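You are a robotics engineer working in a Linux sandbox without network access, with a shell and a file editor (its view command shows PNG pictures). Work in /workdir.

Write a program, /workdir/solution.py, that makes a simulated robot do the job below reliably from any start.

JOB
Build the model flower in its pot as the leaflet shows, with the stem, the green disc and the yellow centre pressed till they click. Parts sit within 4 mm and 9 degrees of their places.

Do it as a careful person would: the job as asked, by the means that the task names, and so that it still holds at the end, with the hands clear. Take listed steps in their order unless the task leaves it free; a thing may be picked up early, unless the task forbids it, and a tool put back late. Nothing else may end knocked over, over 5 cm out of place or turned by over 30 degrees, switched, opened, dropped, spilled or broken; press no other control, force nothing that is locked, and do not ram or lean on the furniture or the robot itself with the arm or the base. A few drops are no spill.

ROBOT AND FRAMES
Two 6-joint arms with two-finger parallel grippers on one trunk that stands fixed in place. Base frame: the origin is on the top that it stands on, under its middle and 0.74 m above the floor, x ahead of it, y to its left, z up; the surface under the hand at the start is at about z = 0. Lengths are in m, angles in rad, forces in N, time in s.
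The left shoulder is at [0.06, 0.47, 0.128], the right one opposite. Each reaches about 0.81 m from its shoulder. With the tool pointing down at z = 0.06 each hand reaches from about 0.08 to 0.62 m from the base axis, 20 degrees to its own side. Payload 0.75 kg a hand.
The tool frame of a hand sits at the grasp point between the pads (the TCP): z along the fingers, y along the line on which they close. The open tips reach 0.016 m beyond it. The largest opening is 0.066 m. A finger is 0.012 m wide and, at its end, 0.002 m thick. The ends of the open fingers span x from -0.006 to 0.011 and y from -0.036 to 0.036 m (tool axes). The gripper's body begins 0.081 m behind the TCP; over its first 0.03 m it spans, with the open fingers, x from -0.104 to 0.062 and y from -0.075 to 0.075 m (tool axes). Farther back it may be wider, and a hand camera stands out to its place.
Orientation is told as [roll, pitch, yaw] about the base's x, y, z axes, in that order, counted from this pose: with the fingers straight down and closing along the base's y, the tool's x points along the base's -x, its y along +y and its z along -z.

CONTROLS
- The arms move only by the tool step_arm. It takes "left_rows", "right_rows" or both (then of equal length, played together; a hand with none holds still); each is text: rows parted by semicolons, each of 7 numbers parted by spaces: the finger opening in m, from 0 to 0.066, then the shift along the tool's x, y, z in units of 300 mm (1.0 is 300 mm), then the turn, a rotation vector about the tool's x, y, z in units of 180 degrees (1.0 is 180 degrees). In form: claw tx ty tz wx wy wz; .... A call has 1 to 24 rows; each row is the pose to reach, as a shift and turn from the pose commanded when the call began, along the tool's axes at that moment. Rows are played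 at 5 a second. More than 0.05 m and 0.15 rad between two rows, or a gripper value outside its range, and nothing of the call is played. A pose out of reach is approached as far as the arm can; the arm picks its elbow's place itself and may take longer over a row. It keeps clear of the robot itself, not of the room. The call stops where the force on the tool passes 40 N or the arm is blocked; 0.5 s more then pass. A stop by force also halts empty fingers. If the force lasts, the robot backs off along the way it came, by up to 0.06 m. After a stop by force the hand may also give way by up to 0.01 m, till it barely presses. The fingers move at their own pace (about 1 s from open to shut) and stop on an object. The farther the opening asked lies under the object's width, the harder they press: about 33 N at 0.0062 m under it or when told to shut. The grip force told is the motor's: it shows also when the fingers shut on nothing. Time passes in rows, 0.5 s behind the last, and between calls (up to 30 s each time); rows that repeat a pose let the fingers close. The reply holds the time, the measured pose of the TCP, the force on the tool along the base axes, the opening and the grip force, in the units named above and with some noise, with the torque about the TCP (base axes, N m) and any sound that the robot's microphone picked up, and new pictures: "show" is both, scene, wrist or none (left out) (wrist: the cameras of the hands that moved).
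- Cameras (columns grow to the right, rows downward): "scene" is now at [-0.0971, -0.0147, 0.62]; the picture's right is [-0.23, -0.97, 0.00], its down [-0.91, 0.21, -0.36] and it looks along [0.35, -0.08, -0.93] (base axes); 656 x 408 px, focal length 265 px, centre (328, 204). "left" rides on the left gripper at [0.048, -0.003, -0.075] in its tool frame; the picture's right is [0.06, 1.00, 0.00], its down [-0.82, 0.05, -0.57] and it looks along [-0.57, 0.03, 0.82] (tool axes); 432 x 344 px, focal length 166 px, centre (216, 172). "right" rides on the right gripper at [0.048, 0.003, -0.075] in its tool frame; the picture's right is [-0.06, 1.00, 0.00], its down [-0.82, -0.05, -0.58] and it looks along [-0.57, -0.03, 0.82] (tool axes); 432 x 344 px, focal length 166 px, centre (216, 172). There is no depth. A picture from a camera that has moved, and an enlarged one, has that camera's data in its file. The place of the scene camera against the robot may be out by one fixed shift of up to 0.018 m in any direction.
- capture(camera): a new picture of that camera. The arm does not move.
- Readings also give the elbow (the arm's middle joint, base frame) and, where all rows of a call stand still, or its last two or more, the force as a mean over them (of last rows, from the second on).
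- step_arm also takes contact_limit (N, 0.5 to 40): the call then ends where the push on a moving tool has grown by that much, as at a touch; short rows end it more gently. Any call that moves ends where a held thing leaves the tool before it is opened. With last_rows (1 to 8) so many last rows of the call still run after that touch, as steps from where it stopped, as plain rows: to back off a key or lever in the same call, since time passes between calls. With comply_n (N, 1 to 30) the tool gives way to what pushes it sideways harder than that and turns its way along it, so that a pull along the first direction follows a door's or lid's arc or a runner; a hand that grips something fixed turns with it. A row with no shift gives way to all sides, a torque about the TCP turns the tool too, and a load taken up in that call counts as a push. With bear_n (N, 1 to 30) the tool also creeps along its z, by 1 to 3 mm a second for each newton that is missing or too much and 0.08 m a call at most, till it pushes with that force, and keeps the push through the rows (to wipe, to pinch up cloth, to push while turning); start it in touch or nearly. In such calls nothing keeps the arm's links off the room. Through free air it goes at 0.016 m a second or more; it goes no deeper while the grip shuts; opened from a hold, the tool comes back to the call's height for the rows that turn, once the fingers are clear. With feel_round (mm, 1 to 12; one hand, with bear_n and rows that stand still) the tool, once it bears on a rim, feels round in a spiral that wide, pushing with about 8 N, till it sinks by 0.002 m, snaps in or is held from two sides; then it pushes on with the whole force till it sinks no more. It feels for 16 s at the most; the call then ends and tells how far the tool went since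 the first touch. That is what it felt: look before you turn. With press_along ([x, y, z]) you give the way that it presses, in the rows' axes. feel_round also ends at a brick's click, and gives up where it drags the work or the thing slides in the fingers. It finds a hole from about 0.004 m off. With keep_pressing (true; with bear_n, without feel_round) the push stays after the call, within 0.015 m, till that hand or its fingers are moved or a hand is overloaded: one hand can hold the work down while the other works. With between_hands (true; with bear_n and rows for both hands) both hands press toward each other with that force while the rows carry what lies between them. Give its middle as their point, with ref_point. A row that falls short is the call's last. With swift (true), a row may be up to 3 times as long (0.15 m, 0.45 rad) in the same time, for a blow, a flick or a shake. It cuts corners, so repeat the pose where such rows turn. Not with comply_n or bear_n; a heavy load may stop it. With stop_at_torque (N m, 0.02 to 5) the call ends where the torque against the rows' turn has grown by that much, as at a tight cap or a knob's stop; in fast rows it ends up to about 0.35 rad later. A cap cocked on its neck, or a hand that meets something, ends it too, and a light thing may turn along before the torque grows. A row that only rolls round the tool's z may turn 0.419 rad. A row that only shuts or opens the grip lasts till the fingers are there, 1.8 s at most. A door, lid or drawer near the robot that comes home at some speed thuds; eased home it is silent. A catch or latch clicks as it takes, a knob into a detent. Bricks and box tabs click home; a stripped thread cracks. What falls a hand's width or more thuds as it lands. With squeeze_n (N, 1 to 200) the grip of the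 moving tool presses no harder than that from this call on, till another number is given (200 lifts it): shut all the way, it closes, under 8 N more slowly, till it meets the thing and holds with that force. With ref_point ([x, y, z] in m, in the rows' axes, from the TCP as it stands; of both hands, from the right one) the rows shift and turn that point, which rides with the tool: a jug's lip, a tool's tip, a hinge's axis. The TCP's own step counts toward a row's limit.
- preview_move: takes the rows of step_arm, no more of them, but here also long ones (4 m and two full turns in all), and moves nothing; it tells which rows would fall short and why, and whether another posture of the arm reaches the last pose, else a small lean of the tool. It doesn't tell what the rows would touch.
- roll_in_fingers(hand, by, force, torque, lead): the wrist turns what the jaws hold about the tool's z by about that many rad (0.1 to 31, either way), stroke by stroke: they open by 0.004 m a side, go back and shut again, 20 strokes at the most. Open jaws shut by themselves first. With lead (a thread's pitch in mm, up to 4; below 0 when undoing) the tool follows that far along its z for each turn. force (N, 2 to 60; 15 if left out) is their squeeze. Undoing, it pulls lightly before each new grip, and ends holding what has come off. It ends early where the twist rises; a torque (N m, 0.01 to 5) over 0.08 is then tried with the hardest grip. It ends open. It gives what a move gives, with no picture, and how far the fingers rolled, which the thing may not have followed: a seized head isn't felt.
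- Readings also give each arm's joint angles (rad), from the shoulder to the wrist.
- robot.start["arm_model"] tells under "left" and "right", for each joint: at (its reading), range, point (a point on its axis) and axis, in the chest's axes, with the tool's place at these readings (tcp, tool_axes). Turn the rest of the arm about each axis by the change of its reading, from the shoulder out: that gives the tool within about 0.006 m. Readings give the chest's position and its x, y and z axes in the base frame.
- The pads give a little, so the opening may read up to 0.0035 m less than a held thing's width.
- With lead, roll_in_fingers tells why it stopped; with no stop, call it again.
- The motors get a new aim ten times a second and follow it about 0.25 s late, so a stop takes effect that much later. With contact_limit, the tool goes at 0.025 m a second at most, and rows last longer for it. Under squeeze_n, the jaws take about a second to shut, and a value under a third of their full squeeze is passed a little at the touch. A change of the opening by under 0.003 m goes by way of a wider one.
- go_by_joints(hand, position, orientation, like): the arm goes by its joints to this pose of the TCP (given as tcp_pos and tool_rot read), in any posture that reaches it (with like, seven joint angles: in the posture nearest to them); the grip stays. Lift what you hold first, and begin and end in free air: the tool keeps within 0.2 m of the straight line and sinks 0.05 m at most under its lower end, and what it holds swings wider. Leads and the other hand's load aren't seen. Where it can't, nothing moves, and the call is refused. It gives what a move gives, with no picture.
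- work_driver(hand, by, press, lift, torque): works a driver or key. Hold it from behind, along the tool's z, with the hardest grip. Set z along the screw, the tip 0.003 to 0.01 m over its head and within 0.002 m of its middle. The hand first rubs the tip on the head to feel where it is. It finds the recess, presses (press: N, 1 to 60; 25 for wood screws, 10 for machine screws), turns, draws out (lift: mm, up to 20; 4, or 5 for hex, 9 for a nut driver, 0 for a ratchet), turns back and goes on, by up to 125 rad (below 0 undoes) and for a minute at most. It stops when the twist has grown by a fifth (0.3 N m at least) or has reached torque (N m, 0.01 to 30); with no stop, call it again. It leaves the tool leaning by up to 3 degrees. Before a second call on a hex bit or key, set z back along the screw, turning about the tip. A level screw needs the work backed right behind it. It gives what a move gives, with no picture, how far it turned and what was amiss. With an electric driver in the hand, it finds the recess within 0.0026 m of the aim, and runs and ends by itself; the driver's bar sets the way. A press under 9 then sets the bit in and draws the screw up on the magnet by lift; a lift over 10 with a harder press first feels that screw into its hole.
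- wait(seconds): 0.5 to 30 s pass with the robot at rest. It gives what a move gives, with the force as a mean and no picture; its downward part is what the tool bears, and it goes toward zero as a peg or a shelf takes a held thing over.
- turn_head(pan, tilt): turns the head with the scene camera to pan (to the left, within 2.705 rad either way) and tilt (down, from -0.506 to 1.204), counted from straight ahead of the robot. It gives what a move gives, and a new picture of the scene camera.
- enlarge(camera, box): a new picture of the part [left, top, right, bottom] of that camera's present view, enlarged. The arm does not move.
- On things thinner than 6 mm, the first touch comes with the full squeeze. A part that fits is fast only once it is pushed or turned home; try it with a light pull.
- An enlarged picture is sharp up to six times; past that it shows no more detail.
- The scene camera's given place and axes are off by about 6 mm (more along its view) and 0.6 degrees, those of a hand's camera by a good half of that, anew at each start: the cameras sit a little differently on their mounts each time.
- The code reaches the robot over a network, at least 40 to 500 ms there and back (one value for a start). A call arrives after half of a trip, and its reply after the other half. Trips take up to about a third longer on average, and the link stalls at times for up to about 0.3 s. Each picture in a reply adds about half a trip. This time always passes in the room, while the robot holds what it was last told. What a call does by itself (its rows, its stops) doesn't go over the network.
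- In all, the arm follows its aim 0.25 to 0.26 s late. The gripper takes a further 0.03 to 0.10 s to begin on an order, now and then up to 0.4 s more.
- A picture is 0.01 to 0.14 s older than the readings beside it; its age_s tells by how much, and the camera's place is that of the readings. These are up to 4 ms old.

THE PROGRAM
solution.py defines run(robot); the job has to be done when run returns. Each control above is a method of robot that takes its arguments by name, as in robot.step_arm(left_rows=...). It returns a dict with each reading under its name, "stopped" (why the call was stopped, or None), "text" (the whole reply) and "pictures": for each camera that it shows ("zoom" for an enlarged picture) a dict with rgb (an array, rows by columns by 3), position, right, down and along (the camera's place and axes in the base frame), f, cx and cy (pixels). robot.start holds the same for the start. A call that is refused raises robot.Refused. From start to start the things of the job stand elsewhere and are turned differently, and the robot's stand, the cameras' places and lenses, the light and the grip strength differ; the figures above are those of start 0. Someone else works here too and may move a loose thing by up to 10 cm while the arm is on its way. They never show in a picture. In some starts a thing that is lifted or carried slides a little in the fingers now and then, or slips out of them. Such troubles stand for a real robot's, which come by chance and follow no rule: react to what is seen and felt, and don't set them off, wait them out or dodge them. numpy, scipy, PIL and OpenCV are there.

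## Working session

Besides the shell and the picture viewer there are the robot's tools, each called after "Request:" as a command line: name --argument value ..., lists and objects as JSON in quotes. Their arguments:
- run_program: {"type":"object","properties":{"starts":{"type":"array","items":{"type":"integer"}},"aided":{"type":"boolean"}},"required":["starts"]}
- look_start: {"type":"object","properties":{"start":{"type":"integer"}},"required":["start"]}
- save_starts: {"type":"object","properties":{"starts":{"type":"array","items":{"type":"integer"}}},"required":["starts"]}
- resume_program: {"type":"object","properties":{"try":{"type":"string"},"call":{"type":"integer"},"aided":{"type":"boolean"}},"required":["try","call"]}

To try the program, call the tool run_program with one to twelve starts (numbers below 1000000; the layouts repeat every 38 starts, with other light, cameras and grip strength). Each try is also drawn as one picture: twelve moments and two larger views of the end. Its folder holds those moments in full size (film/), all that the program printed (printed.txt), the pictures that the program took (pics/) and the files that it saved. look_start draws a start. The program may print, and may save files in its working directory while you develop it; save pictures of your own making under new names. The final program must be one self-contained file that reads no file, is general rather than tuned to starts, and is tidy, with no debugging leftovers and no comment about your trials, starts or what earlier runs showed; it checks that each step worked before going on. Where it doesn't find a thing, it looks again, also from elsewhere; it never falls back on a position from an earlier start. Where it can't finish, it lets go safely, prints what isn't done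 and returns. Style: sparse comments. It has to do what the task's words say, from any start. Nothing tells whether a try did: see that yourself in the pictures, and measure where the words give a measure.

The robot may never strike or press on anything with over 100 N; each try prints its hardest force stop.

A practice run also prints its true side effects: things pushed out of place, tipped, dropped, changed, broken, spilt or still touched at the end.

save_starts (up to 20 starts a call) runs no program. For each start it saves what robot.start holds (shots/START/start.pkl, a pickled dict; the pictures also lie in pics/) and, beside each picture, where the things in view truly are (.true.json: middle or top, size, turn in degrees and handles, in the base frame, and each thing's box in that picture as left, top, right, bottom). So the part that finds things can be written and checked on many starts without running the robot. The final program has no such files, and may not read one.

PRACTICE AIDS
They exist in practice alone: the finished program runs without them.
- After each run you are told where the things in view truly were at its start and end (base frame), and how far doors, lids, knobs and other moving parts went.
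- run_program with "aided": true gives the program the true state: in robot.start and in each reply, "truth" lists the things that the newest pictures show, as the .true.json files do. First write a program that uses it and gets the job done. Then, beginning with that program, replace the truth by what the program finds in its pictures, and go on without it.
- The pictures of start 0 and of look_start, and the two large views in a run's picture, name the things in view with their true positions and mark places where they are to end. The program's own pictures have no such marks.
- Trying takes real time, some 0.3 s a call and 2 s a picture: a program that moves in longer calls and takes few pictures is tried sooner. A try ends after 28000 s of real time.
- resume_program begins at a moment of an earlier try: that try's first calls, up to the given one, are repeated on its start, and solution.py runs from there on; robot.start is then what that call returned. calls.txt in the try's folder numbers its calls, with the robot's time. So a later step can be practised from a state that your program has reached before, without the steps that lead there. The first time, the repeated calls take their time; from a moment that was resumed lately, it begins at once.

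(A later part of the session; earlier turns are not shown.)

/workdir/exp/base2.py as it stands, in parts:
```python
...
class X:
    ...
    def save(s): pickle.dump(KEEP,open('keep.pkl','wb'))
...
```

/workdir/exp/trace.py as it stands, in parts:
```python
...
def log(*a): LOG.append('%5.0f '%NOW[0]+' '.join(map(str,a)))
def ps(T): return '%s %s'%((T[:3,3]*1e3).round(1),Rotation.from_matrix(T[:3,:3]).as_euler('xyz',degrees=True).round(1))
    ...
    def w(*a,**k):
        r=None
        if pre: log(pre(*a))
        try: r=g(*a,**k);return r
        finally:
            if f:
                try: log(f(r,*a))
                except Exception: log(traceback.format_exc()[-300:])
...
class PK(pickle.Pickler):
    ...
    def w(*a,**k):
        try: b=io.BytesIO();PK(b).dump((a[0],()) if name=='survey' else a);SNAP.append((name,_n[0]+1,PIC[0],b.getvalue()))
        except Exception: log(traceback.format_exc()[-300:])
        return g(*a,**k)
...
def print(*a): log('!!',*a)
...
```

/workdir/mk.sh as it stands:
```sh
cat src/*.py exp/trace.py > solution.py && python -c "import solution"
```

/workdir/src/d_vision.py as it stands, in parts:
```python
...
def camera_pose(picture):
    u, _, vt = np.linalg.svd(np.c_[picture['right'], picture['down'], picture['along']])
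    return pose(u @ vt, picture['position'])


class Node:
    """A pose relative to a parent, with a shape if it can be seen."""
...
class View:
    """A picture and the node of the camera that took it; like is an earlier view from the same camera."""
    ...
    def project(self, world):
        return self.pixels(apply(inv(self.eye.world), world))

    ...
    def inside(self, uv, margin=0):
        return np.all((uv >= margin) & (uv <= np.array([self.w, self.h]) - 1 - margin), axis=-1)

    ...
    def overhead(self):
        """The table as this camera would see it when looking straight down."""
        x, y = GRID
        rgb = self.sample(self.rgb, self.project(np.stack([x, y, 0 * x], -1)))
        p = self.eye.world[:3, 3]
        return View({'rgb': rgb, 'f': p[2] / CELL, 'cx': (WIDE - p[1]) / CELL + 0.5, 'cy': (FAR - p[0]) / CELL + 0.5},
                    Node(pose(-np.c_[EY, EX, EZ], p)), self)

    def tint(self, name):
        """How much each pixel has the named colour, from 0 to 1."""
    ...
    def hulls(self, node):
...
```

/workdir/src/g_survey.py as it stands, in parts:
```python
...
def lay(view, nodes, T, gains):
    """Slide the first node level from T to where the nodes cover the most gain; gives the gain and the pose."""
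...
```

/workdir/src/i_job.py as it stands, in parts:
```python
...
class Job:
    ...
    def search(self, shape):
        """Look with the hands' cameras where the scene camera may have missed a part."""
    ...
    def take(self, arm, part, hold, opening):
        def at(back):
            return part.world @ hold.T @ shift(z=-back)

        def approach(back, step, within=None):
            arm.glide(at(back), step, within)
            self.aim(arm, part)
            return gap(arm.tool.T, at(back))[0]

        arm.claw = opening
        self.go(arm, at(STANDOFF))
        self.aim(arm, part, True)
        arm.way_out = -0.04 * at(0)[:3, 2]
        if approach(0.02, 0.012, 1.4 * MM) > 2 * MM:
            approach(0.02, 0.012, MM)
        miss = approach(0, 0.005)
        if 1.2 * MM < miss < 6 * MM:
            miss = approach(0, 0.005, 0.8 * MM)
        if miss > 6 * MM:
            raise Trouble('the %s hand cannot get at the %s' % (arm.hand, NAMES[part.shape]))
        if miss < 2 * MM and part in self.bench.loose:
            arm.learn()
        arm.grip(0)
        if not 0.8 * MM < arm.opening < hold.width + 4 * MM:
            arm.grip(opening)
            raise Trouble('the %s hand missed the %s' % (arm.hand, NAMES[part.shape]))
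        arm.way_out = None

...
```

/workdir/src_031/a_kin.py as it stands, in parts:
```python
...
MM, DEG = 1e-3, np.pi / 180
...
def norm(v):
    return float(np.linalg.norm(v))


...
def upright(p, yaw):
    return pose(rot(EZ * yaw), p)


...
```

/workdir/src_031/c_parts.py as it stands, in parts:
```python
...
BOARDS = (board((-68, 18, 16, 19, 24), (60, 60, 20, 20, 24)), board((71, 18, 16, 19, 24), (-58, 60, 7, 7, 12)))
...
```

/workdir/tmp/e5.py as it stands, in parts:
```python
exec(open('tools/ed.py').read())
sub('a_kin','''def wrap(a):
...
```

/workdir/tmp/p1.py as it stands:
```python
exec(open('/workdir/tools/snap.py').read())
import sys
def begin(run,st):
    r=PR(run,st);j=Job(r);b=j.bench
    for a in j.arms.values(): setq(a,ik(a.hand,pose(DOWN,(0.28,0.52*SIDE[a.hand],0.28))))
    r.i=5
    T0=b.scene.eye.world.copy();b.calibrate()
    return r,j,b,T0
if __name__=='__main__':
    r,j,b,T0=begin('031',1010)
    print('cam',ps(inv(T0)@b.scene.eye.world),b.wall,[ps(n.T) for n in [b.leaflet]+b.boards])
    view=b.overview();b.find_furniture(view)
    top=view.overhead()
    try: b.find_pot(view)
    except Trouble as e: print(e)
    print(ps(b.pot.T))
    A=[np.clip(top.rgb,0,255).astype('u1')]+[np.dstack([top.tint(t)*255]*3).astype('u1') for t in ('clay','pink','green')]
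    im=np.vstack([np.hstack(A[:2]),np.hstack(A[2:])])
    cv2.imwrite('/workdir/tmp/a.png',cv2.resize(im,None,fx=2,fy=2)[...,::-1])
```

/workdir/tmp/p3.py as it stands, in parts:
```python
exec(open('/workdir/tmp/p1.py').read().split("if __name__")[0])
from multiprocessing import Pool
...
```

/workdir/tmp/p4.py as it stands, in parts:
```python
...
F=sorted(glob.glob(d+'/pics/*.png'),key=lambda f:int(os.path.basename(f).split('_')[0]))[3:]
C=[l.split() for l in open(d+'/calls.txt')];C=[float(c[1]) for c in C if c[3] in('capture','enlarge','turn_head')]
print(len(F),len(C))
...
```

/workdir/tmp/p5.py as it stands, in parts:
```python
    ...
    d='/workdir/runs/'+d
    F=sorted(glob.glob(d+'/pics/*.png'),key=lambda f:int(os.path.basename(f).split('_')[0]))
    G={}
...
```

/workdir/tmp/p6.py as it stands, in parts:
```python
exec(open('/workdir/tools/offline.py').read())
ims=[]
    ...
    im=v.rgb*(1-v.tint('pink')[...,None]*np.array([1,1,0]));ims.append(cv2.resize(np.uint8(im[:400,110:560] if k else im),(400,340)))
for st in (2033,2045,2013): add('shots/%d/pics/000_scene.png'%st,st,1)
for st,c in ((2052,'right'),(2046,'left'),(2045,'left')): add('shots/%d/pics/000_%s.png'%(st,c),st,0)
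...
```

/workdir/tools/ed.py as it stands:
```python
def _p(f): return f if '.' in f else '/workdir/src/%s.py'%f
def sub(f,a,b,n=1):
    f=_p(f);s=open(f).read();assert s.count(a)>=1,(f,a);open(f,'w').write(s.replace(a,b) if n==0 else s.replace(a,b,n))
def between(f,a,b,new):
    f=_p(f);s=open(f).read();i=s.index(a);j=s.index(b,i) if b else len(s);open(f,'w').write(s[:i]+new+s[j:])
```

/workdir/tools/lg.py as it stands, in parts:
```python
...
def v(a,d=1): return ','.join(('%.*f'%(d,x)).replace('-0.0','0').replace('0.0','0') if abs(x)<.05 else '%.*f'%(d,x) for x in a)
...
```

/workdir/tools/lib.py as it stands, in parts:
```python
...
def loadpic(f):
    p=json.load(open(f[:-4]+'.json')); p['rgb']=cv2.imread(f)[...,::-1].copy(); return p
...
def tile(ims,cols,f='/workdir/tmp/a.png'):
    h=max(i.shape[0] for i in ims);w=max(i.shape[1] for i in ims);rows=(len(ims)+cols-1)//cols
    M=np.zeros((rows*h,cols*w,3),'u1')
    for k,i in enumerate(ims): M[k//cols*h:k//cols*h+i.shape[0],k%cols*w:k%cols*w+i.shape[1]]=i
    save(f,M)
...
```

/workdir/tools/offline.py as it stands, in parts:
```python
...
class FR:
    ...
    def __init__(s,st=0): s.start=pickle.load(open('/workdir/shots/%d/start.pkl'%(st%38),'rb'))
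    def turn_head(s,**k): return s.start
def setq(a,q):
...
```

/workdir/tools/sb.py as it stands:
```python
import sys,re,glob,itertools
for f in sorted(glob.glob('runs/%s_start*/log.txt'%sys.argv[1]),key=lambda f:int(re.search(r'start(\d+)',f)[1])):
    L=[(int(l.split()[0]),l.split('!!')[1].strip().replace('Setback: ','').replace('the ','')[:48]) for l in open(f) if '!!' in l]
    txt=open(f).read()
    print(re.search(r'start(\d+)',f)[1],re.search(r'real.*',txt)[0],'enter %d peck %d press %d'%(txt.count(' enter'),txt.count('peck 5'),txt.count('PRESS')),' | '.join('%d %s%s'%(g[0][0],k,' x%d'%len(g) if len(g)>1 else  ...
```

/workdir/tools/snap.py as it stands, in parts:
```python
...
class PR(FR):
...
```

Request:
run_program --starts '[1010,2045,2013,2033,2052,2012,2018,2016]' --aided true

```text
start 1010: the program ran to its end; ended at 1180 s after 848 calls; force stops 0; side effects: none; picture: runs/037_start1010/film.png
truly, at the start (base frame, m): weighted flower pot middle [0.253, -0.027, 0.033], turned -159.0 degrees; model petal middle [0.137, 0.218, 0.006], turned 140.0 degrees; model petal middle [0.135, 0.308, 0.006], turned -156.0 degrees; model petal middle [0.388, 0.052, 0.003], turned -151.0 degrees; model petal middle [0.195, 0.102, 0.006], turned -117.0 degrees; model petal middle [0.158, -0.191, 0.008], turned 1.0 degrees; model petal middle [0.299, -0.266, 0.009], turned -160.0 degrees; model petal middle [0.159, -0.274, 0.007], turned 118.0 degrees; model petal middle [0.187, -0.372, 0.003], turned -1.0 degrees; model leaf middle [0.323, 0.343, 0.008], turned 149.0 degrees; model leaf middle [0.111, -0.257, 0.014], turned 101.0 degrees; model stem middle [0.338, 0.158, 0.075], turned -92.0 degrees; slotted blossom disc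 middle [0.378, -0.338, 0.025], turned -5.0 degrees; yellow flower centre middle [0.281, 0.22, 0.017], turned 133.0 degrees; model flower leaflet middle [0.542, 0.029, 0.133], turned -89.0 degrees; blossom parts board middle [0.29, -0.24, 0.012], turned -88.0 degrees
truly, at the end (base frame, m): weighted flower pot middle [0.253, -0.027, 0.033], turned -160.0 degrees; model petal middle [0.235, 0.022, 0.2], turned 111.0 degrees; model petal middle [0.271, -0.075, 0.2], turned -69.0 degrees; model petal middle [0.206, -0.005, 0.2], turned 156.0 degrees; model petal middle [0.232, -0.074, 0.2], turned -115.0 degrees; model petal middle [0.274, 0.02, 0.2], turned 65.0 degrees; model petal middle [0.301, -0.009, 0.2], turned 21.0 degrees; model petal middle [0.3, -0.049, 0.2], turned -24.0 degrees; model petal middle [0.205, -0.045, 0.2], turned -160.0 degrees; model leaf middle [0.194, -0.049, 0.091], turned -160.0 degrees; model leaf middle [0.312, -0.005, 0.091], turned 20.0 degrees; model stem middle [0.253, -0.027, 0.117], turned 110.0 degrees; slotted blossom disc middle [0.253, -0.027, 0.19], turned 21.0 degrees; yellow flower centre middle [0.253, -0.027, 0.211], turned -29.0 degrees; blossom parts board middle [0.294, -0.238, 0.012], turned -88.0 degrees; stem parts board middle [0.28, 0.22, 0.012], turned -92.0 degrees
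 1179 !! The flower is built.

start 2045: the program ran to its end; ended at 1223 s after 889 calls; force stops 0; side effects: none; picture: runs/037_start2045/film.png
truly, at the start (base frame, m): weighted flower pot middle [0.277, -0.087, 0.033], turned 159.0 degrees; model petal middle [0.415, 0.372, 0.003], turned 142.0 degrees; model petal middle [0.4, -0.093, 0.003], turned -93.0 degrees; model petal middle [0.307, 0.388, 0.003], turned -10.0 degrees; model petal middle [0.407, 0.035, 0.006], turned -136.0 degrees; model petal middle [0.081, -0.146, 0.003], turned 124.0 degrees; model petal middle [0.4, -0.325, 0.009], turned 7.0 degrees; model petal middle [0.477, -0.377, 0.006], turned 56.0 degrees; model petal middle [0.297, -0.341, 0.009], turned 5.0 degrees; model leaf middle [0.319, 0.226, 0.015], turned 171.0 degrees; model leaf middle [0.447, -0.107, 0.005], turned -92.0 degrees; model stem middle [0.376, 0.102, 0.075], turned -90.0 degrees; slotted blossom disc middle [0.384, -0.223, 0.025], turned 99.0 degrees; yellow flower centre middle [0.241, 0.035, 0.013], turned -57.0 degrees; stem parts board middle [0.316, 0.163, 0.012], turned -90.0 degrees; blossom parts board middle [0.342, -0.307, 0.012], turned -94.0 degrees
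truly, at the end (base frame, m): weighted flower pot middle [0.277, -0.086, 0.033], turned 159.0 degrees; model petal middle [0.259, -0.135, 0.2], turned -111.0 degrees; model petal middle [0.325, -0.104, 0.2], turned -21.0 degrees; model petal middle [0.298, -0.133, 0.2], turned -66.0 degrees; model petal middle [0.229, -0.107, 0.2], turned -155.0 degrees; model petal middle [0.324, -0.065, 0.2], turned 24.0 degrees; model petal middle [0.228, -0.068, 0.2], turned 159.0 degrees; model petal middle [0.255, -0.039, 0.2], turned 114.0 degrees; model petal middle [0.295, -0.038, 0.2], turned 70.0 degrees; model leaf middle [0.336, -0.107, 0.091], turned -21.0 degrees; model leaf middle [0.218, -0.065, 0.091], turned 159.0 degrees; model stem middle [0.277, -0.086, 0.117], turned -22.0 degrees; slotted blossom disc middle [0.277, -0.086, 0.19], turned 159.0 degrees; yellow flower centre middle [0.277, -0.086, 0.211], turned 6.0 degrees; blossom parts board middle [0.342, -0.307, 0.012], turned -94.0 degrees
 1222 !! The flower is built.

start 2013: the program ran to its end; ended at 1083 s after 827 calls; force stops 0; side effects: none; picture: runs/037_start2013/film.png
truly, at the start (base frame, m): weighted flower pot middle [0.23, 0.008, 0.033], turned -80.0 degrees; model petal middle [0.027, 0.161, 0.003], turned -42.0 degrees; model petal middle [0.385, 0.084, 0.003], turned 4.0 degrees; model petal middle [0.352, 0.394, 0.003], turned -81.0 degrees; model petal middle [0.246, 0.223, 0.009], turned 144.0 degrees; model petal middle [0.326, 0.007, 0.003], turned -104.0 degrees; model petal middle [0.366, -0.415, 0.003], turned 11.0 degrees; model petal middle [0.077, -0.164, 0.003], turned 107.0 degrees; model petal middle [0.25, -0.432, 0.003], turned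 -5.0 degrees; model leaf middle [0.414, 0.235, 0.009], turned 76.0 degrees; model leaf middle [0.231, -0.065, 0.014], turned 8.0 degrees; model stem middle [0.34, 0.165, 0.075], turned -90.0 degrees; slotted blossom disc middle [0.319, -0.331, 0.025], turned -65.0 degrees; yellow flower centre middle [0.202, 0.397, 0.011], turned 174.0 degrees; blossom parts board middle [0.293, -0.238, 0.012], turned -90.0 degrees; stem parts board middle [0.28, 0.225, 0.012], turned -90.0 degrees
truly, at the end (base frame, m): weighted flower pot middle [0.23, 0.008, 0.033], turned -80.0 degrees; model petal middle [0.238, -0.043, 0.2], turned -80.0 degrees; model petal middle [0.272, -0.022, 0.2], turned -35.0 degrees; model petal middle [0.188, 0.038, 0.2], turned 145.0 degrees; model petal middle [0.2, -0.035, 0.2], turned -125.0 degrees; model petal middle [0.28, 0.017, 0.2], turned 10.0 degrees; model petal middle [0.179, -0.001, 0.2], turned -170.0 degrees; model petal middle [0.26, 0.05, 0.2], turned 55.0 degrees; model petal middle [0.221, 0.059, 0.2], turned 100.0 degrees; model leaf middle [0.241, -0.054, 0.091], turned -80.0 degrees; model leaf middle [0.219, 0.069, 0.091], turned 100.0 degrees; model stem middle [0.23, 0.008, 0.117], turned 101.0 degrees; slotted blossom disc middle [0.23, 0.008, 0.19], turned 10.0 degrees; yellow flower centre middle [0.23, 0.008, 0.211], turned -87.0 degrees; blossom parts board middle [0.293, -0.238, 0.012], turned -90.0 degrees; stem parts board middle [0.28, 0.225, 0.012], turned -90.0 degrees
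 1081 !! The flower is built.

start 2033: the program ran to its end; ended at 1338 s after 1016 calls; force stops 0; side effects: none; picture: runs/037_start2033/film.png
truly, at the start (base frame, m): weighted flower pot middle [0.246, -0.037, 0.033], turned 69.0 degrees; model petal middle [0.372, 0.116, 0.003], turned 19.0 degrees; model petal middle [0.051, 0.246, 0.003], turned -82.0 degrees; model petal middle [0.142, 0.186, 0.012], turned 46.0 degrees; model petal middle [0.291, 0.118, 0.006], turned -53.0 degrees; model petal middle [0.489, -0.232, 0.003], turned 163.0 degrees; model petal middle [0.376, -0.147, 0.01], turned 89.0 degrees; model petal middle [0.349, -0.024, 0.003], turned 69.0 degrees; model petal middle [0.287, -0.46, 0.003], turned -60.0 degrees; model leaf middle [0.28, 0.367, 0.008], turned 160.0 degrees; model leaf middle [0.125, -0.321, 0.005], turned -93.0 degrees; model stem middle [0.332, 0.187, 0.075], turned -84.0 degrees; slotted blossom disc middle [0.213, -0.324, 0.026], turned 79.0 degrees; yellow flower centre middle [0.406, 0.276, 0.013], turned -85.0 degrees; blossom parts board middle [0.286, -0.236, 0.012], turned -90.0 degrees; stem parts board middle [0.266, 0.24, 0.012], turned -84.0 degrees
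truly, at the end (base frame, m): weighted flower pot middle [0.247, -0.037, 0.033], turned 68.0 degrees; model petal middle [0.266, -0.085, 0.2], turned -67.0 degrees; model petal middle [0.199, -0.018, 0.2], turned 158.0 degrees; model petal middle [0.226, 0.01, 0.2], turned 113.0 degrees; model petal middle [0.199, -0.057, 0.2], turned -157.0 degrees; model petal middle [0.227, -0.085, 0.2], turned -112.0 degrees; model petal middle [0.294, -0.017, 0.2], turned 24.0 degrees; model petal middle [0.294, -0.056, 0.2], turned -22.0 degrees; model petal middle [0.266, 0.01, 0.2], turned 68.0 degrees; model leaf middle [0.27, 0.021, 0.091], turned 68.0 degrees; model leaf middle [0.224, -0.095, 0.091], turned -112.0 degrees; model stem middle [0.247, -0.037, 0.117], turned 69.0 degrees; slotted blossom disc middle [0.247, -0.037, 0.19], turned 68.0 degrees; yellow flower centre middle [0.247, -0.037, 0.211], turned -163.0 degrees; blossom parts board middle [0.286, -0.236, 0.012], turned -90.0 degrees; stem parts board middle [0.265, 0.24, 0.012], turned -83.0 degrees
 1337 !! The flower is built.

start 2052: the program ran to its end; ended at 1016 s after 751 calls; force stops 0; side effects: none; picture: runs/037_start2052/film.png
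truly, at the start (base frame, m): weighted flower pot middle [0.384, 0.051, 0.033], turned 91.0 degrees; model petal middle [0.114, 0.305, 0.003], turned 97.0 degrees; model petal middle [0.292, 0.205, 0.009], turned 88.0 degrees; model petal middle [0.402, 0.281, 0.009], turned 5.0 degrees; model petal middle [0.226, 0.09, 0.003], turned 177.0 degrees; model petal middle [0.292, -0.217, 0.009], turned -20.0 degrees; model petal middle [0.103, -0.164, 0.003], turned -94.0 degrees; model petal middle [0.428, -0.327, 0.006], turned -93.0 degrees; model petal middle [0.292, -0.056, 0.003], turned 160.0 degrees; model leaf middle [0.113, 0.081, 0.005], turned -37.0 degrees; model leaf middle [0.402, -0.414, 0.005], turned -8.0 degrees; model stem middle [0.39, 0.215, 0.075], turned -90.0 degrees; slotted blossom disc middle [0.444, -0.14, 0.025], turned -56.0 degrees; yellow flower centre middle [0.187, 0.281, 0.013], turned 93.0 degrees; stem parts board middle [0.33, 0.275, 0.012], turned -90.0 degrees; blossom parts board middle [0.33, -0.195, 0.012], turned -90.0 degrees
truly, at the end (base frame, m): weighted flower pot middle [0.384, 0.051, 0.033], turned 91.0 degrees; model petal middle [0.436, 0.051, 0.2], turned 0.0 degrees; model petal middle [0.384, 0.103, 0.2], turned 90.0 degrees; model petal middle [0.384, 0.0, 0.2], turned -90.0 degrees; model petal middle [0.333, 0.051, 0.2], turned 180.0 degrees; model petal middle [0.421, 0.088, 0.2], turned 45.0 degrees; model petal middle [0.42, 0.015, 0.2], turned -45.0 degrees; model petal middle [0.347, 0.015, 0.2], turned -135.0 degrees; model petal middle [0.348, 0.088, 0.2], turned 135.0 degrees; model leaf middle [0.383, 0.114, 0.091], turned 91.0 degrees; model leaf middle [0.385, -0.011, 0.091], turned -89.0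 degrees; model stem middle [0.384, 0.051, 0.117], turned 88.0 degrees; slotted blossom disc middle [0.384, 0.051, 0.19], turned -90.0 degrees; yellow flower centre middle [0.384, 0.051, 0.211], turned -158.0 degrees; stem parts board middle [0.33, 0.275, 0.012], turned -90.0 degrees; blossom parts board middle [0.331, -0.195, 0.012], turned -90.0 degrees
 1014 !! The flower is built.

start 2012: the program ran to its end; ended at 1147 s after 810 calls; force stops 0; side effects: none; picture: runs/037_start2012/film.png
truly, at the start (base frame, m): weighted flower pot middle [0.299, 0.02, 0.033], turned 53.0 degrees; model petal middle [0.114, 0.125, 0.003], turned -23.0 degrees; model petal middle [0.346, 0.128, 0.003], turned 17.0 degrees; model petal middle [0.219, 0.434, 0.003], turned 39.0 degrees; model petal middle [0.262, 0.121, 0.003], turned -178.0 degrees; model petal middle [0.161, -0.105, 0.006], turned -149.0 degrees; model petal middle [0.214, -0.388, 0.003], turned -75.0 degrees; model petal middle [0.217, -0.221, 0.012], turned 95.0 degrees; model petal middle [0.402, -0.383, 0.003], turned 69.0 degrees; model leaf middle [0.299, 0.256, 0.02], turned 147.0 degrees; model leaf middle [0.333, -0.24, 0.015], turned 75.0 degrees; model stem middle [0.39, 0.215, 0.075], turned -90.0 degrees; slotted blossom disc middle [0.391, -0.125, 0.025], turned -155.0 degrees; yellow flower centre middle [0.136, 0.31, 0.011], turned 140.0 degrees; blossom parts board middle [0.303, -0.186, 0.012], turned -89.0 degrees; stem parts board middle [0.33, 0.275, 0.012], turned -90.0 degrees
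truly, at the end (base frame, m): weighted flower pot middle [0.299, 0.019, 0.033], turned 55.0 degrees; model petal middle [0.342, -0.01, 0.2], turned -35.0 degrees; model petal middle [0.308, -0.032, 0.2], turned -80.0 degrees; model petal middle [0.257, 0.048, 0.2], turned 145.0 degrees; model petal middle [0.29, 0.07, 0.2], turned 100.0 degrees; model petal middle [0.27, -0.024, 0.2], turned -125.0 degrees; model petal middle [0.35, 0.028, 0.2], turned 10.0 degrees; model petal middle [0.248, 0.01, 0.2], turned -170.0 degrees; model petal middle [0.329, 0.062, 0.2], turned 55.0 degrees; model leaf middle [0.336, 0.07, 0.091], turned 54.0 degrees; model leaf middle [0.263, -0.032, 0.091], turned -126.0 degrees; model stem middle [0.299, 0.019, 0.117], turned 56.0 degrees; slotted blossom disc middle [0.299, 0.019, 0.19], turned -125.0 degrees; yellow flower centre middle [0.299, 0.019, 0.211], turned -16.0 degrees; stem parts board middle [0.33, 0.275, 0.012], turned -90.0 degrees; blossom parts board middle [0.303, -0.186, 0.012], turned -89.0 degrees
 1145 !! The flower is built.

start 2018: the program ran to its end; ended at 1113 s after 822 calls; force stops 0; side effects: none; picture: runs/037_start2018/film.png
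truly, at the start (base frame, m): weighted flower pot middle [0.208, 0.019, 0.033], turned -91.0 degrees; model petal middle [-0.055, 0.197, 0.003], turned 38.0 degrees; model petal middle [0.207, 0.366, 0.003], turned -148.0 degrees; model petal middle [0.118, 0.212, 0.019], turned -68.0 degrees; model petal middle [0.299, 0.128, 0.008], turned 67.0 degrees; model petal middle [0.149, -0.085, 0.003], turned -12.0 degrees; model petal middle [0.087, -0.046, 0.003], turned 93.0 degrees; model petal middle [0.013, -0.33, 0.003], turned -82.0 degrees; model petal middle [0.14, -0.228, 0.009], turned 77.0 degrees; model leaf middle [0.324, 0.25, 0.008], turned -14.0 degrees; model leaf middle [0.299, -0.111, 0.005], turned 1.0 degrees; model stem middle [0.24, 0.165, 0.075], turned -90.0 degrees; slotted blossom disc middle [0.217, -0.223, 0.025], turned -164.0 degrees; yellow flower centre middle [0.094, 0.063, 0.011], turned -83.0 degrees; model flower leaflet middle [0.449, -0.031, 0.133], turned -87.0 degrees; stem parts board middle [0.18, 0.225, 0.012], turned -90.0 degrees
truly, at the end (base frame, m): weighted flower pot middle [0.208, 0.019, 0.033], turned -91.0 degrees; model petal middle [0.26, 0.018, 0.2], turned -2.0 degrees; model petal middle [0.171, -0.016, 0.2], turned -137.0 degrees; model petal middle [0.243, -0.019, 0.2], turned -47.0 degrees; model petal middle [0.157, 0.021, 0.2], turned 178.0 degrees; model petal middle [0.207, -0.033, 0.2], turned -92.0 degrees; model petal middle [0.246, 0.055, 0.2], turned 43.0 degrees; model petal middle [0.173, 0.056, 0.2], turned 133.0 degrees; model petal middle [0.21, 0.071, 0.2], turned 88.0 degrees; model leaf middle [0.207, -0.044, 0.091], turned -91.0 degrees; model leaf middle [0.209, 0.082, 0.091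], turned 89.0 degrees; model stem middle [0.208, 0.019, 0.117], turned -90.0 degrees; slotted blossom disc middle [0.208, 0.019, 0.19], turned 178.0 degrees; yellow flower centre middle [0.208, 0.019, 0.211], turned -82.0 degrees; light switch rocker middle [0.585, 0.35, 0.403], turned to 7.0 degrees (shut -7.0, open 7.0); blossom parts board middle [0.18, -0.245, 0.012], turned -90.0 degrees
truly, parts that move: light switch rocker turns from -7 (shut) to 7 (open) degrees: 7 at the start, 7 to 7 on the way, 7 at the end
 1111 !! The flower is built.

start 2016: the program ran to its end; ended at 1133 s after 738 calls; force stops 0; side effects: none; picture: runs/037_start2016/film.png
truly, at the start (base frame, m): weighted flower pot middle [0.342, -0.04, 0.033], turned 8.0 degrees; model petal middle [0.335, 0.132, 0.009], turned 97.0 degrees; model petal middle [0.294, 0.357, 0.003], turned 41.0 degrees; model petal middle [0.102, 0.19, 0.003], turned -56.0 degrees; model petal middle [0.114, 0.034, 0.003], turned -14.0 degrees; model petal middle [0.29, -0.325, 0.009], turned 96.0 degrees; model petal middle [0.461, -0.446, 0.003], turned -39.0 degrees; model petal middle [0.434, -0.228, 0.009], turned 81.0 degrees; model petal middle [0.233, -0.064, 0.003], turned 5.0 degrees; model leaf middle [0.348, 0.286, 0.009], turned 5.0 degrees; model leaf middle [0.392, -0.312, 0.011], turned -166.0 degrees; model stem middle [0.39, 0.115, 0.075], turned -90.0 degrees; slotted blossom disc middle [0.093, -0.154, 0.019], turned -134.0 degrees; yellow flower centre middle [0.528, 0.2, 0.011], turned 51.0 degrees; stem parts board middle [0.33, 0.175, 0.012], turned -90.0 degrees; blossom parts board middle [0.33, -0.295, 0.012], turned -90.0 degrees
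truly, at the end (base frame, m): weighted flower pot middle [0.342, -0.04, 0.033], turned 8.0 degrees; model petal middle [0.3, -0.01, 0.2], turned 144.0 degrees; model petal middle [0.384, -0.07, 0.2], turned -36.0 degrees; model petal middle [0.291, -0.049, 0.2], turned -171.0 degrees; model petal middle [0.312, -0.083, 0.2], turned -126.0 degrees; model petal middle [0.334, 0.01, 0.2], turned 99.0 degrees; model petal middle [0.393, -0.032, 0.2], turned 9.0 degrees; model petal middle [0.372, 0.002, 0.2], turned 54.0 degrees; model petal middle [0.351, -0.091, 0.2], turned -81.0 degrees; model leaf middle [0.28, -0.049, 0.091], turned -172.0 degrees; model leaf middle [0.404, -0.032, 0.091], turned 8.0 degrees; model stem middle [0.342, -0.04, 0.117], turned -82.0 degrees; slotted blossom disc middle [0.342, -0.04, 0.19], turned -171.0 degrees; yellow flower centre middle [0.342, -0.04, 0.211], turned 94.0 degrees; blossom parts board middle [0.33, -0.295, 0.012], turned -90.0 degrees; stem parts board middle [0.33, 0.175, 0.012], turned -90.0 degrees
 1130 !! The flower is built.
```

```bash
cd /workdir && cp -r src src_037; python3 tools/sb.py 037 | cut -c1-420; grep -h "POT\|pop" runs/037*/log.txt | cut -c1-60
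```

```text
1010 real 1189 cpu 106 enter 13 peck 18 press 2 1179 The flower is built.
2012 real 1170 cpu 100 enter 13 peck 13 press 2 1145 The flower is built.
2013 real 1108 cpu 102 enter 13 peck 13 press 1 1081 The flower is built.
2016 real 1119 cpu 94 enter 13 peck 13 press 0 1130 The flower is built.
2018 real 1154 cpu 110 enter 13 peck 16 press 2 1111 The flower is built.
2033 real 1442 cpu 127 enter 14 peck 16 press 1 128 leaf slipped out. | 130 right arm stopped in row 1 (right hand): held th | 202 right arm fell short. | 723 petal sticks. | 1337 The flower is built.
2045 real 1291 cpu 106 enter 13 peck 13 press 1 760 right arm stopped in row 9 (right hand): held th | 1222 The flower is built.
2052 real 1014 cpu 98 enter 13 peck 13 press 0 1014 The flower is built.
   28 POT 2 True [252.7 -27.2   0. ] [ 0.  -0.  20.8]
  102 POT 3 True [252.5 -26.4   0.6] [ 0.3 -0.1 20.8]
   30 POT 2 True [299.1  19.8   0. ] [ 0.  -0.  53.4]
  124 POT 3 True [298.9  20.1   0.1] [ 0.2 -0.1 53.5]
   26 POT 2 True [229.7   7.6   0. ] [ 0.  -0.  99.9]
  105 POT 3 True [229.4   7.5   0.6] [  0.    0.  100.1]
   30 POT 2 False [0. 0. 0.] [0. 0. 0.]
   39 POT 3 True [342.9 -40.9   0. ] [ 0. -0.  8.]
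   26 POT 2 True [208.   18.4   0. ] [-0.  -0.  89.2]
  103 POT 3 True [208.1  17.8   0.5] [-0.1  0.1 89.3]
   26 POT 2 True [246.4 -37.4   0. ] [-0.   0.  68.7]
  100 POT 3 True [245.9 -37.9   0.9] [-0.1  0.2 68.6]
 1324    >> heard: pop
   28 POT 2 True [276.3 -87.3   0. ] [  0.    0.  158.7]
  106 POT 3 True [275.4 -87.3   0.5] [  0.1  -0.2 158.2]
   26 POT 2 True [385.   51.9   0. ] [ 0.  -0.  91.2]
  112 POT 3 True [384.5  51.8   0.1] [ 0.2 -0.  91.1]
```

```bash
cd /workdir && python3 tools/lg.py 037 2033 1290 1340 | cut -c1-400; cat > tmp/p7.py <<'E'
exec(open('/workdir/tools/offline.py').read())
d='/workdir/runs/031_start1031'
F=sorted(glob.glob(d+'/pics/*.png'),key=lambda f:int(os.path.basename(f).split('_')[0]))[3:]
C=[l.split() for l in open(d+'/calls.txt')];C=[float(c[1]) for c in C if c[3] in('capture','enlarge','turn_head')]
last=None;T=upright((.32,.264,0),-85*DEG);n=Node(T,shape=BOARDS[0])
for i,(f,t) in enumerate(zip(F,C)):
    if f.endswith('scene.png') and t>10:
        p=loadpic(f);v=View(p,Node(camera_pose(p)));top=v.overhead()
        P=lay(top,[n],T,{'grey':top.tint('grey')-.4})[1][:2,3]
        if last and norm(P-last[1])>.01: print(C[last[0]],t,last[1],P,last[0],i);a,b=last[0],i
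        last=i,P
ims=[]
for i in range(a,b+1):
    p=loadpic(F[i])
    if p['position'][2]<.55 or i in(a,b):
        im=cv2.resize(p['rgb'],(300,230));cv2.putText(im,'%.0f'%C[i],(2,14),0,.5,(255,255,0),2);ims.append(im)
print(len(ims));tile(ims[:11]+ims[-1:],4)
E
rm -f tmp/a.png; python3 tmp/p7.py
```

```text
aim#207(2.0,0.6,1.2).97 g45.1 <ins l:rim/46:25+> w#209(0.3,1.6,32.1) w#210(0.4,0.2,12.6) pe5(-0.8,-0.4,1.3) w#211(-0.6,-0.2,1.6) heard: snap pe9(0.9,0.2,0) heard: pop heard: snap 
1337 #212 b13 l0 pot(248,-37;68) !! The flower is built. real 1442 cpu 127
299.2 369.8 [0.316 0.28 ] [ 0.324 -0.179] 113 132
626.9 690.7 [ 0.324 -0.179] [0.316 0.28 ] 228 258
952.9 1035.0 [0.316 0.28 ] [0.312 0.307] 365 388
16
```

View /workdir/tmp/a.png

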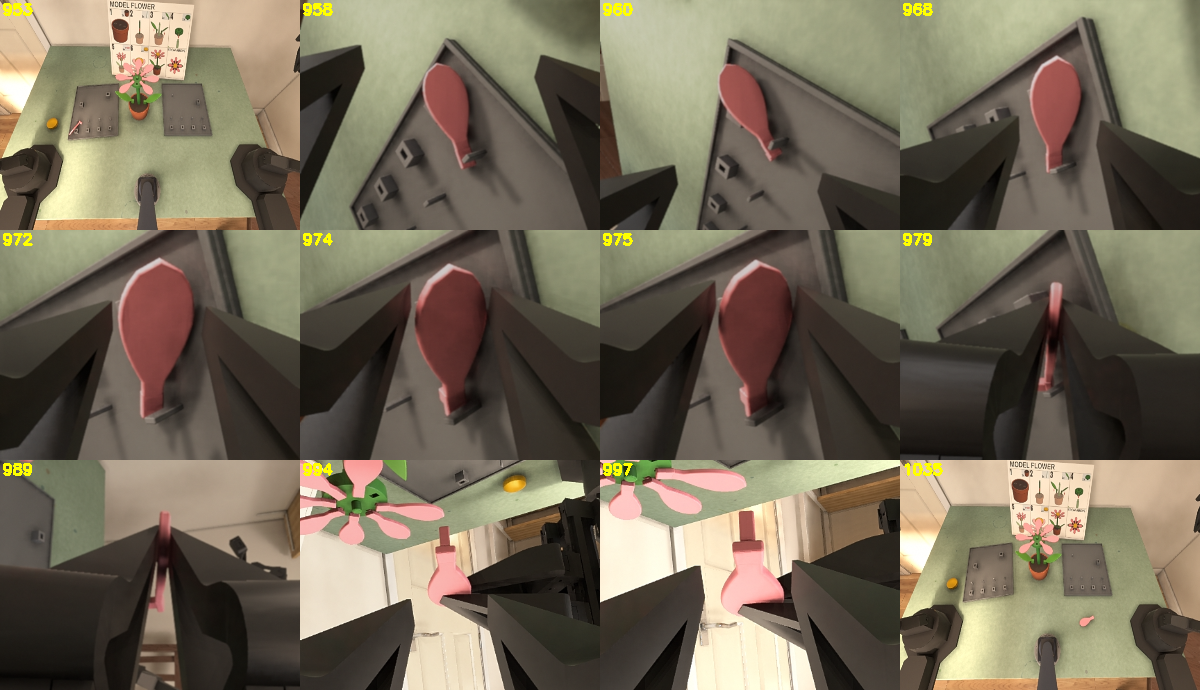

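```bash
cd /workdir && cat > tmp/p8.py <<'E'
exec(open('/workdir/tmp/p1.py').read().split("if __name__")[0])
r,j,b,T0=begin('031',1031);print(ps(b.boards[0].T))
d='/workdir/runs/031_start1031';F=r.F
C=[l.split() for l in open(d+'/calls.txt')];C=[float(c[1]) for c in C if c[3] in('capture','enlarge','turn_head')]
ims=[]
for i in range(365,391):
    p=loadpic(F[i])
    if p['position'][2]>.55:
        v=View(p,b.scene.eye,b.scene);c=v.project(np.array([.23,.36,0]))
        if not v.inside(c): continue
        s=300/(.16*v.f/.62);o=150-s*c;im=cv2.warpAffine(p['rgb'],np.array([[s,0,o[0]],[0,s,o[1]]]),(300,300))
        for _,uv in v.hulls(b.boards[0]): cv2.polylines(im,[np.int32(uv*s+o)],1,(0,255,255))
        cv2.putText(im,'%.0f'%C[i],(2,14),0,.5,(255,255,0),2);ims.append(im)
tile(ims[:8],4)
E
rm -f tmp/a.png; python3 tmp/p8.py
```

```text
[319.6 264.6  -0. ] [  0.   -0.  -85.4]
```

View /workdir/tmp/a.png

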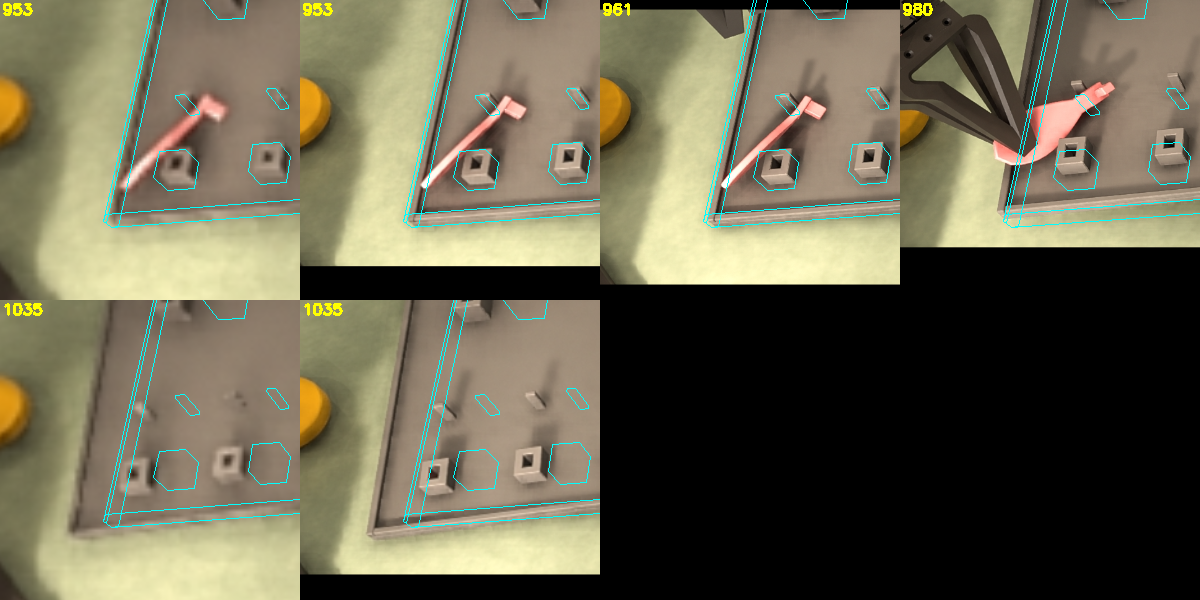

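```bash
cd /workdir && cat > tmp/p9.py <<'E'
exec(open('/workdir/tmp/p1.py').read().split("if __name__")[0])
r=PR('031',1031);d='/workdir/runs/031_start1031';F=r.F
L=[l.split() for l in open(d+'/calls.txt')];print([(c[0],c[1],c[3][:4]) for c in L if 973<float(c[1])<1036 and c[3]!='enlarge'])
C=[float(c[1]) for c in L if c[3] in('capture','enlarge','turn_head')]
ims=[]
for i in range(365,391):
    p=loadpic(F[i])
    if 974<C[i]<990: print(C[i],np.round(p['position'],3),np.round(p['along'],2),np.round(p['right'],2))
    if 978<C[i]<981: ims.append(cv2.resize(p['rgb'],(int(400*p['rgb'].shape[1]/p['rgb'].shape[0]),400)))
save('tmp/a.png',np.hstack(ims))
E
rm -f tmp/a.png; python3 tmp/p9.py; cat src/f_plan.py | sed -n 40,125p
```

```text
[('697', '973.8', 'step'), ('699', '975.3', 'step'), ('701', '976.7', 'step'), ('702', '979.2', 'step'), ('705', '986.0', 'step'), ('706', '989.0', 'step'), ('709', '993.8', 'step'), ('711', '995.8', 'step'), ('712', '997.1', 'step'), ('714', '999.1', 'step'), ('716', '1000.6', 'step'), ('717', '1001.8', 'step'), ('718', '1003.1', 'step'), ('720', '1004.5', 'step'), ('721', '1005.8', 'step'), ('722', '1007.0', 'step'), ('723', '1009.5', 'step'), ('724', '1014.5', 'step'), ('725', '1016.7', 'step'), ('728', '1020.8', 'step'), ('731', '1024.1', 'step'), ('732', '1025.4', 'step'), ('733', '1026.7', 'step'), ('734', '1029.1', 'step'), ('735', '1034.0', 'step'), ('736', '1034.8', 'step'), ('737', '1035.0', 'capt')]
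975.4 [0.202 0.42  0.088] [ 0.19 -0.73 -0.65] [ 0.24  0.68 -0.69]
979.3 [0.203 0.42  0.115] [ 0.18 -0.74 -0.65] [ 0.27  0.67 -0.69]
979.5 [-0.081 -0.     0.631] [ 0.51 -0.   -0.86] [-0. -1.  0.]
989.2 [0.167 0.08  0.334] [ 0.23 -0.94 -0.26] [-0.11 -0.29  0.95]
989.4 [-0.081 -0.     0.631] [ 0.51 -0.   -0.86] [-0. -1.  0.]
        own, other = (Node(pose(p=shoulder(h) * [1, 1, 0]), shape=BASE_FENCE) for h in (self.hand, OTHER[self.hand]))
        self.things = Cloud(nodes + [other, Node(shape=MAST_FENCE)], wall)
        self.with_base = Cloud(nodes + [own, other, Node(shape=MAST_FENCE)], wall)

    def hand_room(self, T, opening, closed=1.0, load=None):
        room = self.with_base.room(T, PALM, 0.065)
        for s in (1, -1):
            finger = swept(s, round(max(opening - closed, 0) / 2 / MM))
            room = min(room, self.with_base.room(T @ shift(y=s * opening / 2), finger, 0.03))
        if load:
            room = min(room, self.with_base.room(T @ load.T, load.shape))
        return room

    def arm_room(self, q):
        upper, fore = self.arm.link_poses(q)
        own = UPPER_LINK.distance(apply(inv(upper) @ fk(self.hand, q), PALM.dots)).min()
        return min(own, self.things.room(upper, UPPER_LINK), self.things.room(fore, FORE_LINK))

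    def room(self, q):
        arm = self.arm
        return min(self.hand_room(fk(self.hand, q), max(arm.opening, arm.claw), load=arm.held), self.arm_room(q))

    def route(self, goal, rng, wanted=0.02):
        """Joint stops that lead to the goal through free air."""
        start = self.arm.q
        ends = [(fk(self.hand, q), self.room(q) - 0.002) for q in (start, goal)]

        def free(q):
            T = fk(self.hand, q)
            need = min([wanted] + [room + 6 * wanted * np.dot(gap(T, end), (1, 0.1)) for end, room in ends])
            return self.room(q) > need

        def clear(a, b):
            path = between(self.hand, a, b, 0.015, 0.1)
            return all(free(q) for k in (0, 2, 1, 3) for q in path[k::4])

        def raised(q):
            T = fk(self.hand, q)
            home = unit((shoulder(self.hand) - T[:3, 3]) * [1, 1, 0])
            ways = [EZ * up + home * back for up, back in ((0.05, 0), (0.12, 0), (0.11, 0.1), (0.2, 0), (0.2, 0.13))]
            ways += [EZ * 0.06 + rot(EZ * a * DEG) @ home * 0.06 for a in range(0, 360, 60)]
            found = (ik(self.hand, pose(p=way) @ T) for way in ways)
            return [r for r in found if r is not None and np.abs(r - q).max() < 2]

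        def length(stops):
            return sum(norm((b - a) * [3, 3, 2, 1, 1, 0.7]) for a, b in zip([start] + stops, stops))

        if clear(start, goal):
            return [goal]
        firsts = [[]] + [[q] for q in raised(start) if clear(start, q)]
        lasts = [[goal]] + [[q, goal] for q in raised(goal) if clear(q, goal)]
        for first, last in sorted(itertools.product(firsts, lasts), key=lambda p: length(p[0] + p[1]))[1:]:
            if clear(([start] + first)[-1], last[0]):
                return first + last
        for _ in range(300):
            first, last = firsts[rng.integers(len(firsts))], lasts[rng.integers(len(lasts))]
            a, b = ([start] + first)[-1], last[0]
            via = a + (b - a) * rng.uniform(0, 1, 6) + rng.normal([0, -0.3, 0, 0, 0, 0], 0.25)
            via = np.clip(via, Q_LOW + 0.1, Q_HIGH - 0.1)
            if free(via):
                out, on = clear(a, via), clear(via, b)
                if out and on:
                    return first + [via] + last
                firsts += [first + [via]] * out
                lasts += [[via] + last] * on
        if wanted > 0.015:
            return self.route(goal, rng, wanted / 2)
        raise Trouble('no free way for the %s arm' % self.hand)

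    def lookouts(self, marks, blockers, elevation, distances, avoid, whim):
        """Joint angles, best first, from which the hand's camera sees the marks across the directions to avoid."""
        arm, focus = self.arm, marks.mean(0)
        options = []
        for a, rise, distance in itertools.product(np.arange(0, 360, 20) * DEG, (0, -10, 12, 25), distances):
            e = (elevation + rise) * DEG
            out = np.array([np.cos(a) * np.cos(e), np.sin(a) * np.cos(e), np.sin(e)])
            right = np.array([-np.sin(a), np.cos(a), 0])
            C = pose(np.c_[right, np.cross(right, out), -out], focus + distance * out)
            cost = (12 * hidden(C[:3, 3], marks, blockers, MM).mean() + sum(3 * (out @ d) ** 2 for d in avoid)
                    + abs(rise) / 15 + 10 * distance + whim())
            for roll, dip in itertools.product((0, 50, -50, 100, -100, 180), (24, -5)):
                q = ik(self.hand, C @ turn(EZ, roll * DEG) @ turn(EX, -dip * DEG) @ inv(arm.eye.T), 0.08)
                if q is not None:
                    options.append((cost + 0.4 * norm(q - arm.q), q))
        return (q for _, q in sorted(options, key=lambda o: o[0]) if self.room(q) > 0.022)
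```

View /workdir/tmp/a.png

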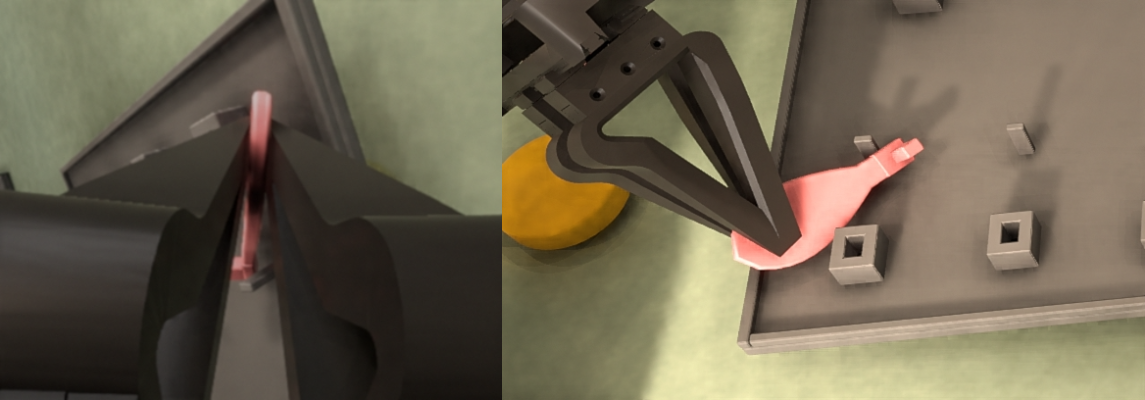

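```bash
cd /workdir && python3 - <<'E'
import glob,re,numpy as np
D=[]
for f in sorted(glob.glob('runs/0[23]*/log.txt')):
    if f[5:8]<'025': continue
    L=open(f).read().split('\n');w=None
    for i,l in enumerate(L):
        if ' plan ' in l: kind=l.split()[2]
        m=re.search(r'take (\w+) \w:(\w+)/(\d+)',l)
        if m: w=m.groups();t=l.split()[0]
        m=re.search(r'gripped ([\d.]+)',l)
        if m and '!!' not in L[i+1]:
            d=float(m[1])-float(w[2]);D.append(d)
            if d<-3.2: print(f[5:-8],t,kind,w,m[1],[x[6:70] for x in L[i+1:i+14] if '!!' in x][:1])
print(len(D),np.percentile(D,[1,3,10,50,90,99]))
E
```

```text
027_start3 997 pick ('petal', 'root', '11') 3.7 ['!! Setback: the left arm stopped in row 4 (left hand): the held ']
029_start68 976 pick ('petal', 'blade', '21') 2.7 ['!! Setback: the petal sat badly in the fingers.']
029_start70 1133 pick ('petal', 'root', '11') 2.8 ['!! Setback: the left arm stopped in row 4 (left hand): the held ']
030_start68 1078 pick ('petal', 'blade', '21') 2.9 ['!! Setback: the petal sat badly in the fingers.']
870 [-2.3   -2.    -1.6   -0.6    0.2    1.531]
```

```bash
cd /workdir && python3 - <<'E'
exec(open('tools/ed.py').read())
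sub('i_job',"""        if not 0.8 * MM < arm.opening < hold.width + 4 * MM:
""","""        # A part that twists in the grip may wedge or drop, so that is borne only when nothing else has worked.
        twisted = arm.opening < hold.width - 4.5 * MM and self.failures < 5
        if twisted or not 0.8 * MM < arm.opening < hold.width + 4 * MM:
""")
E
sh mk.sh; awk 'length>120' src/*.py
```

```text
(no output)
```

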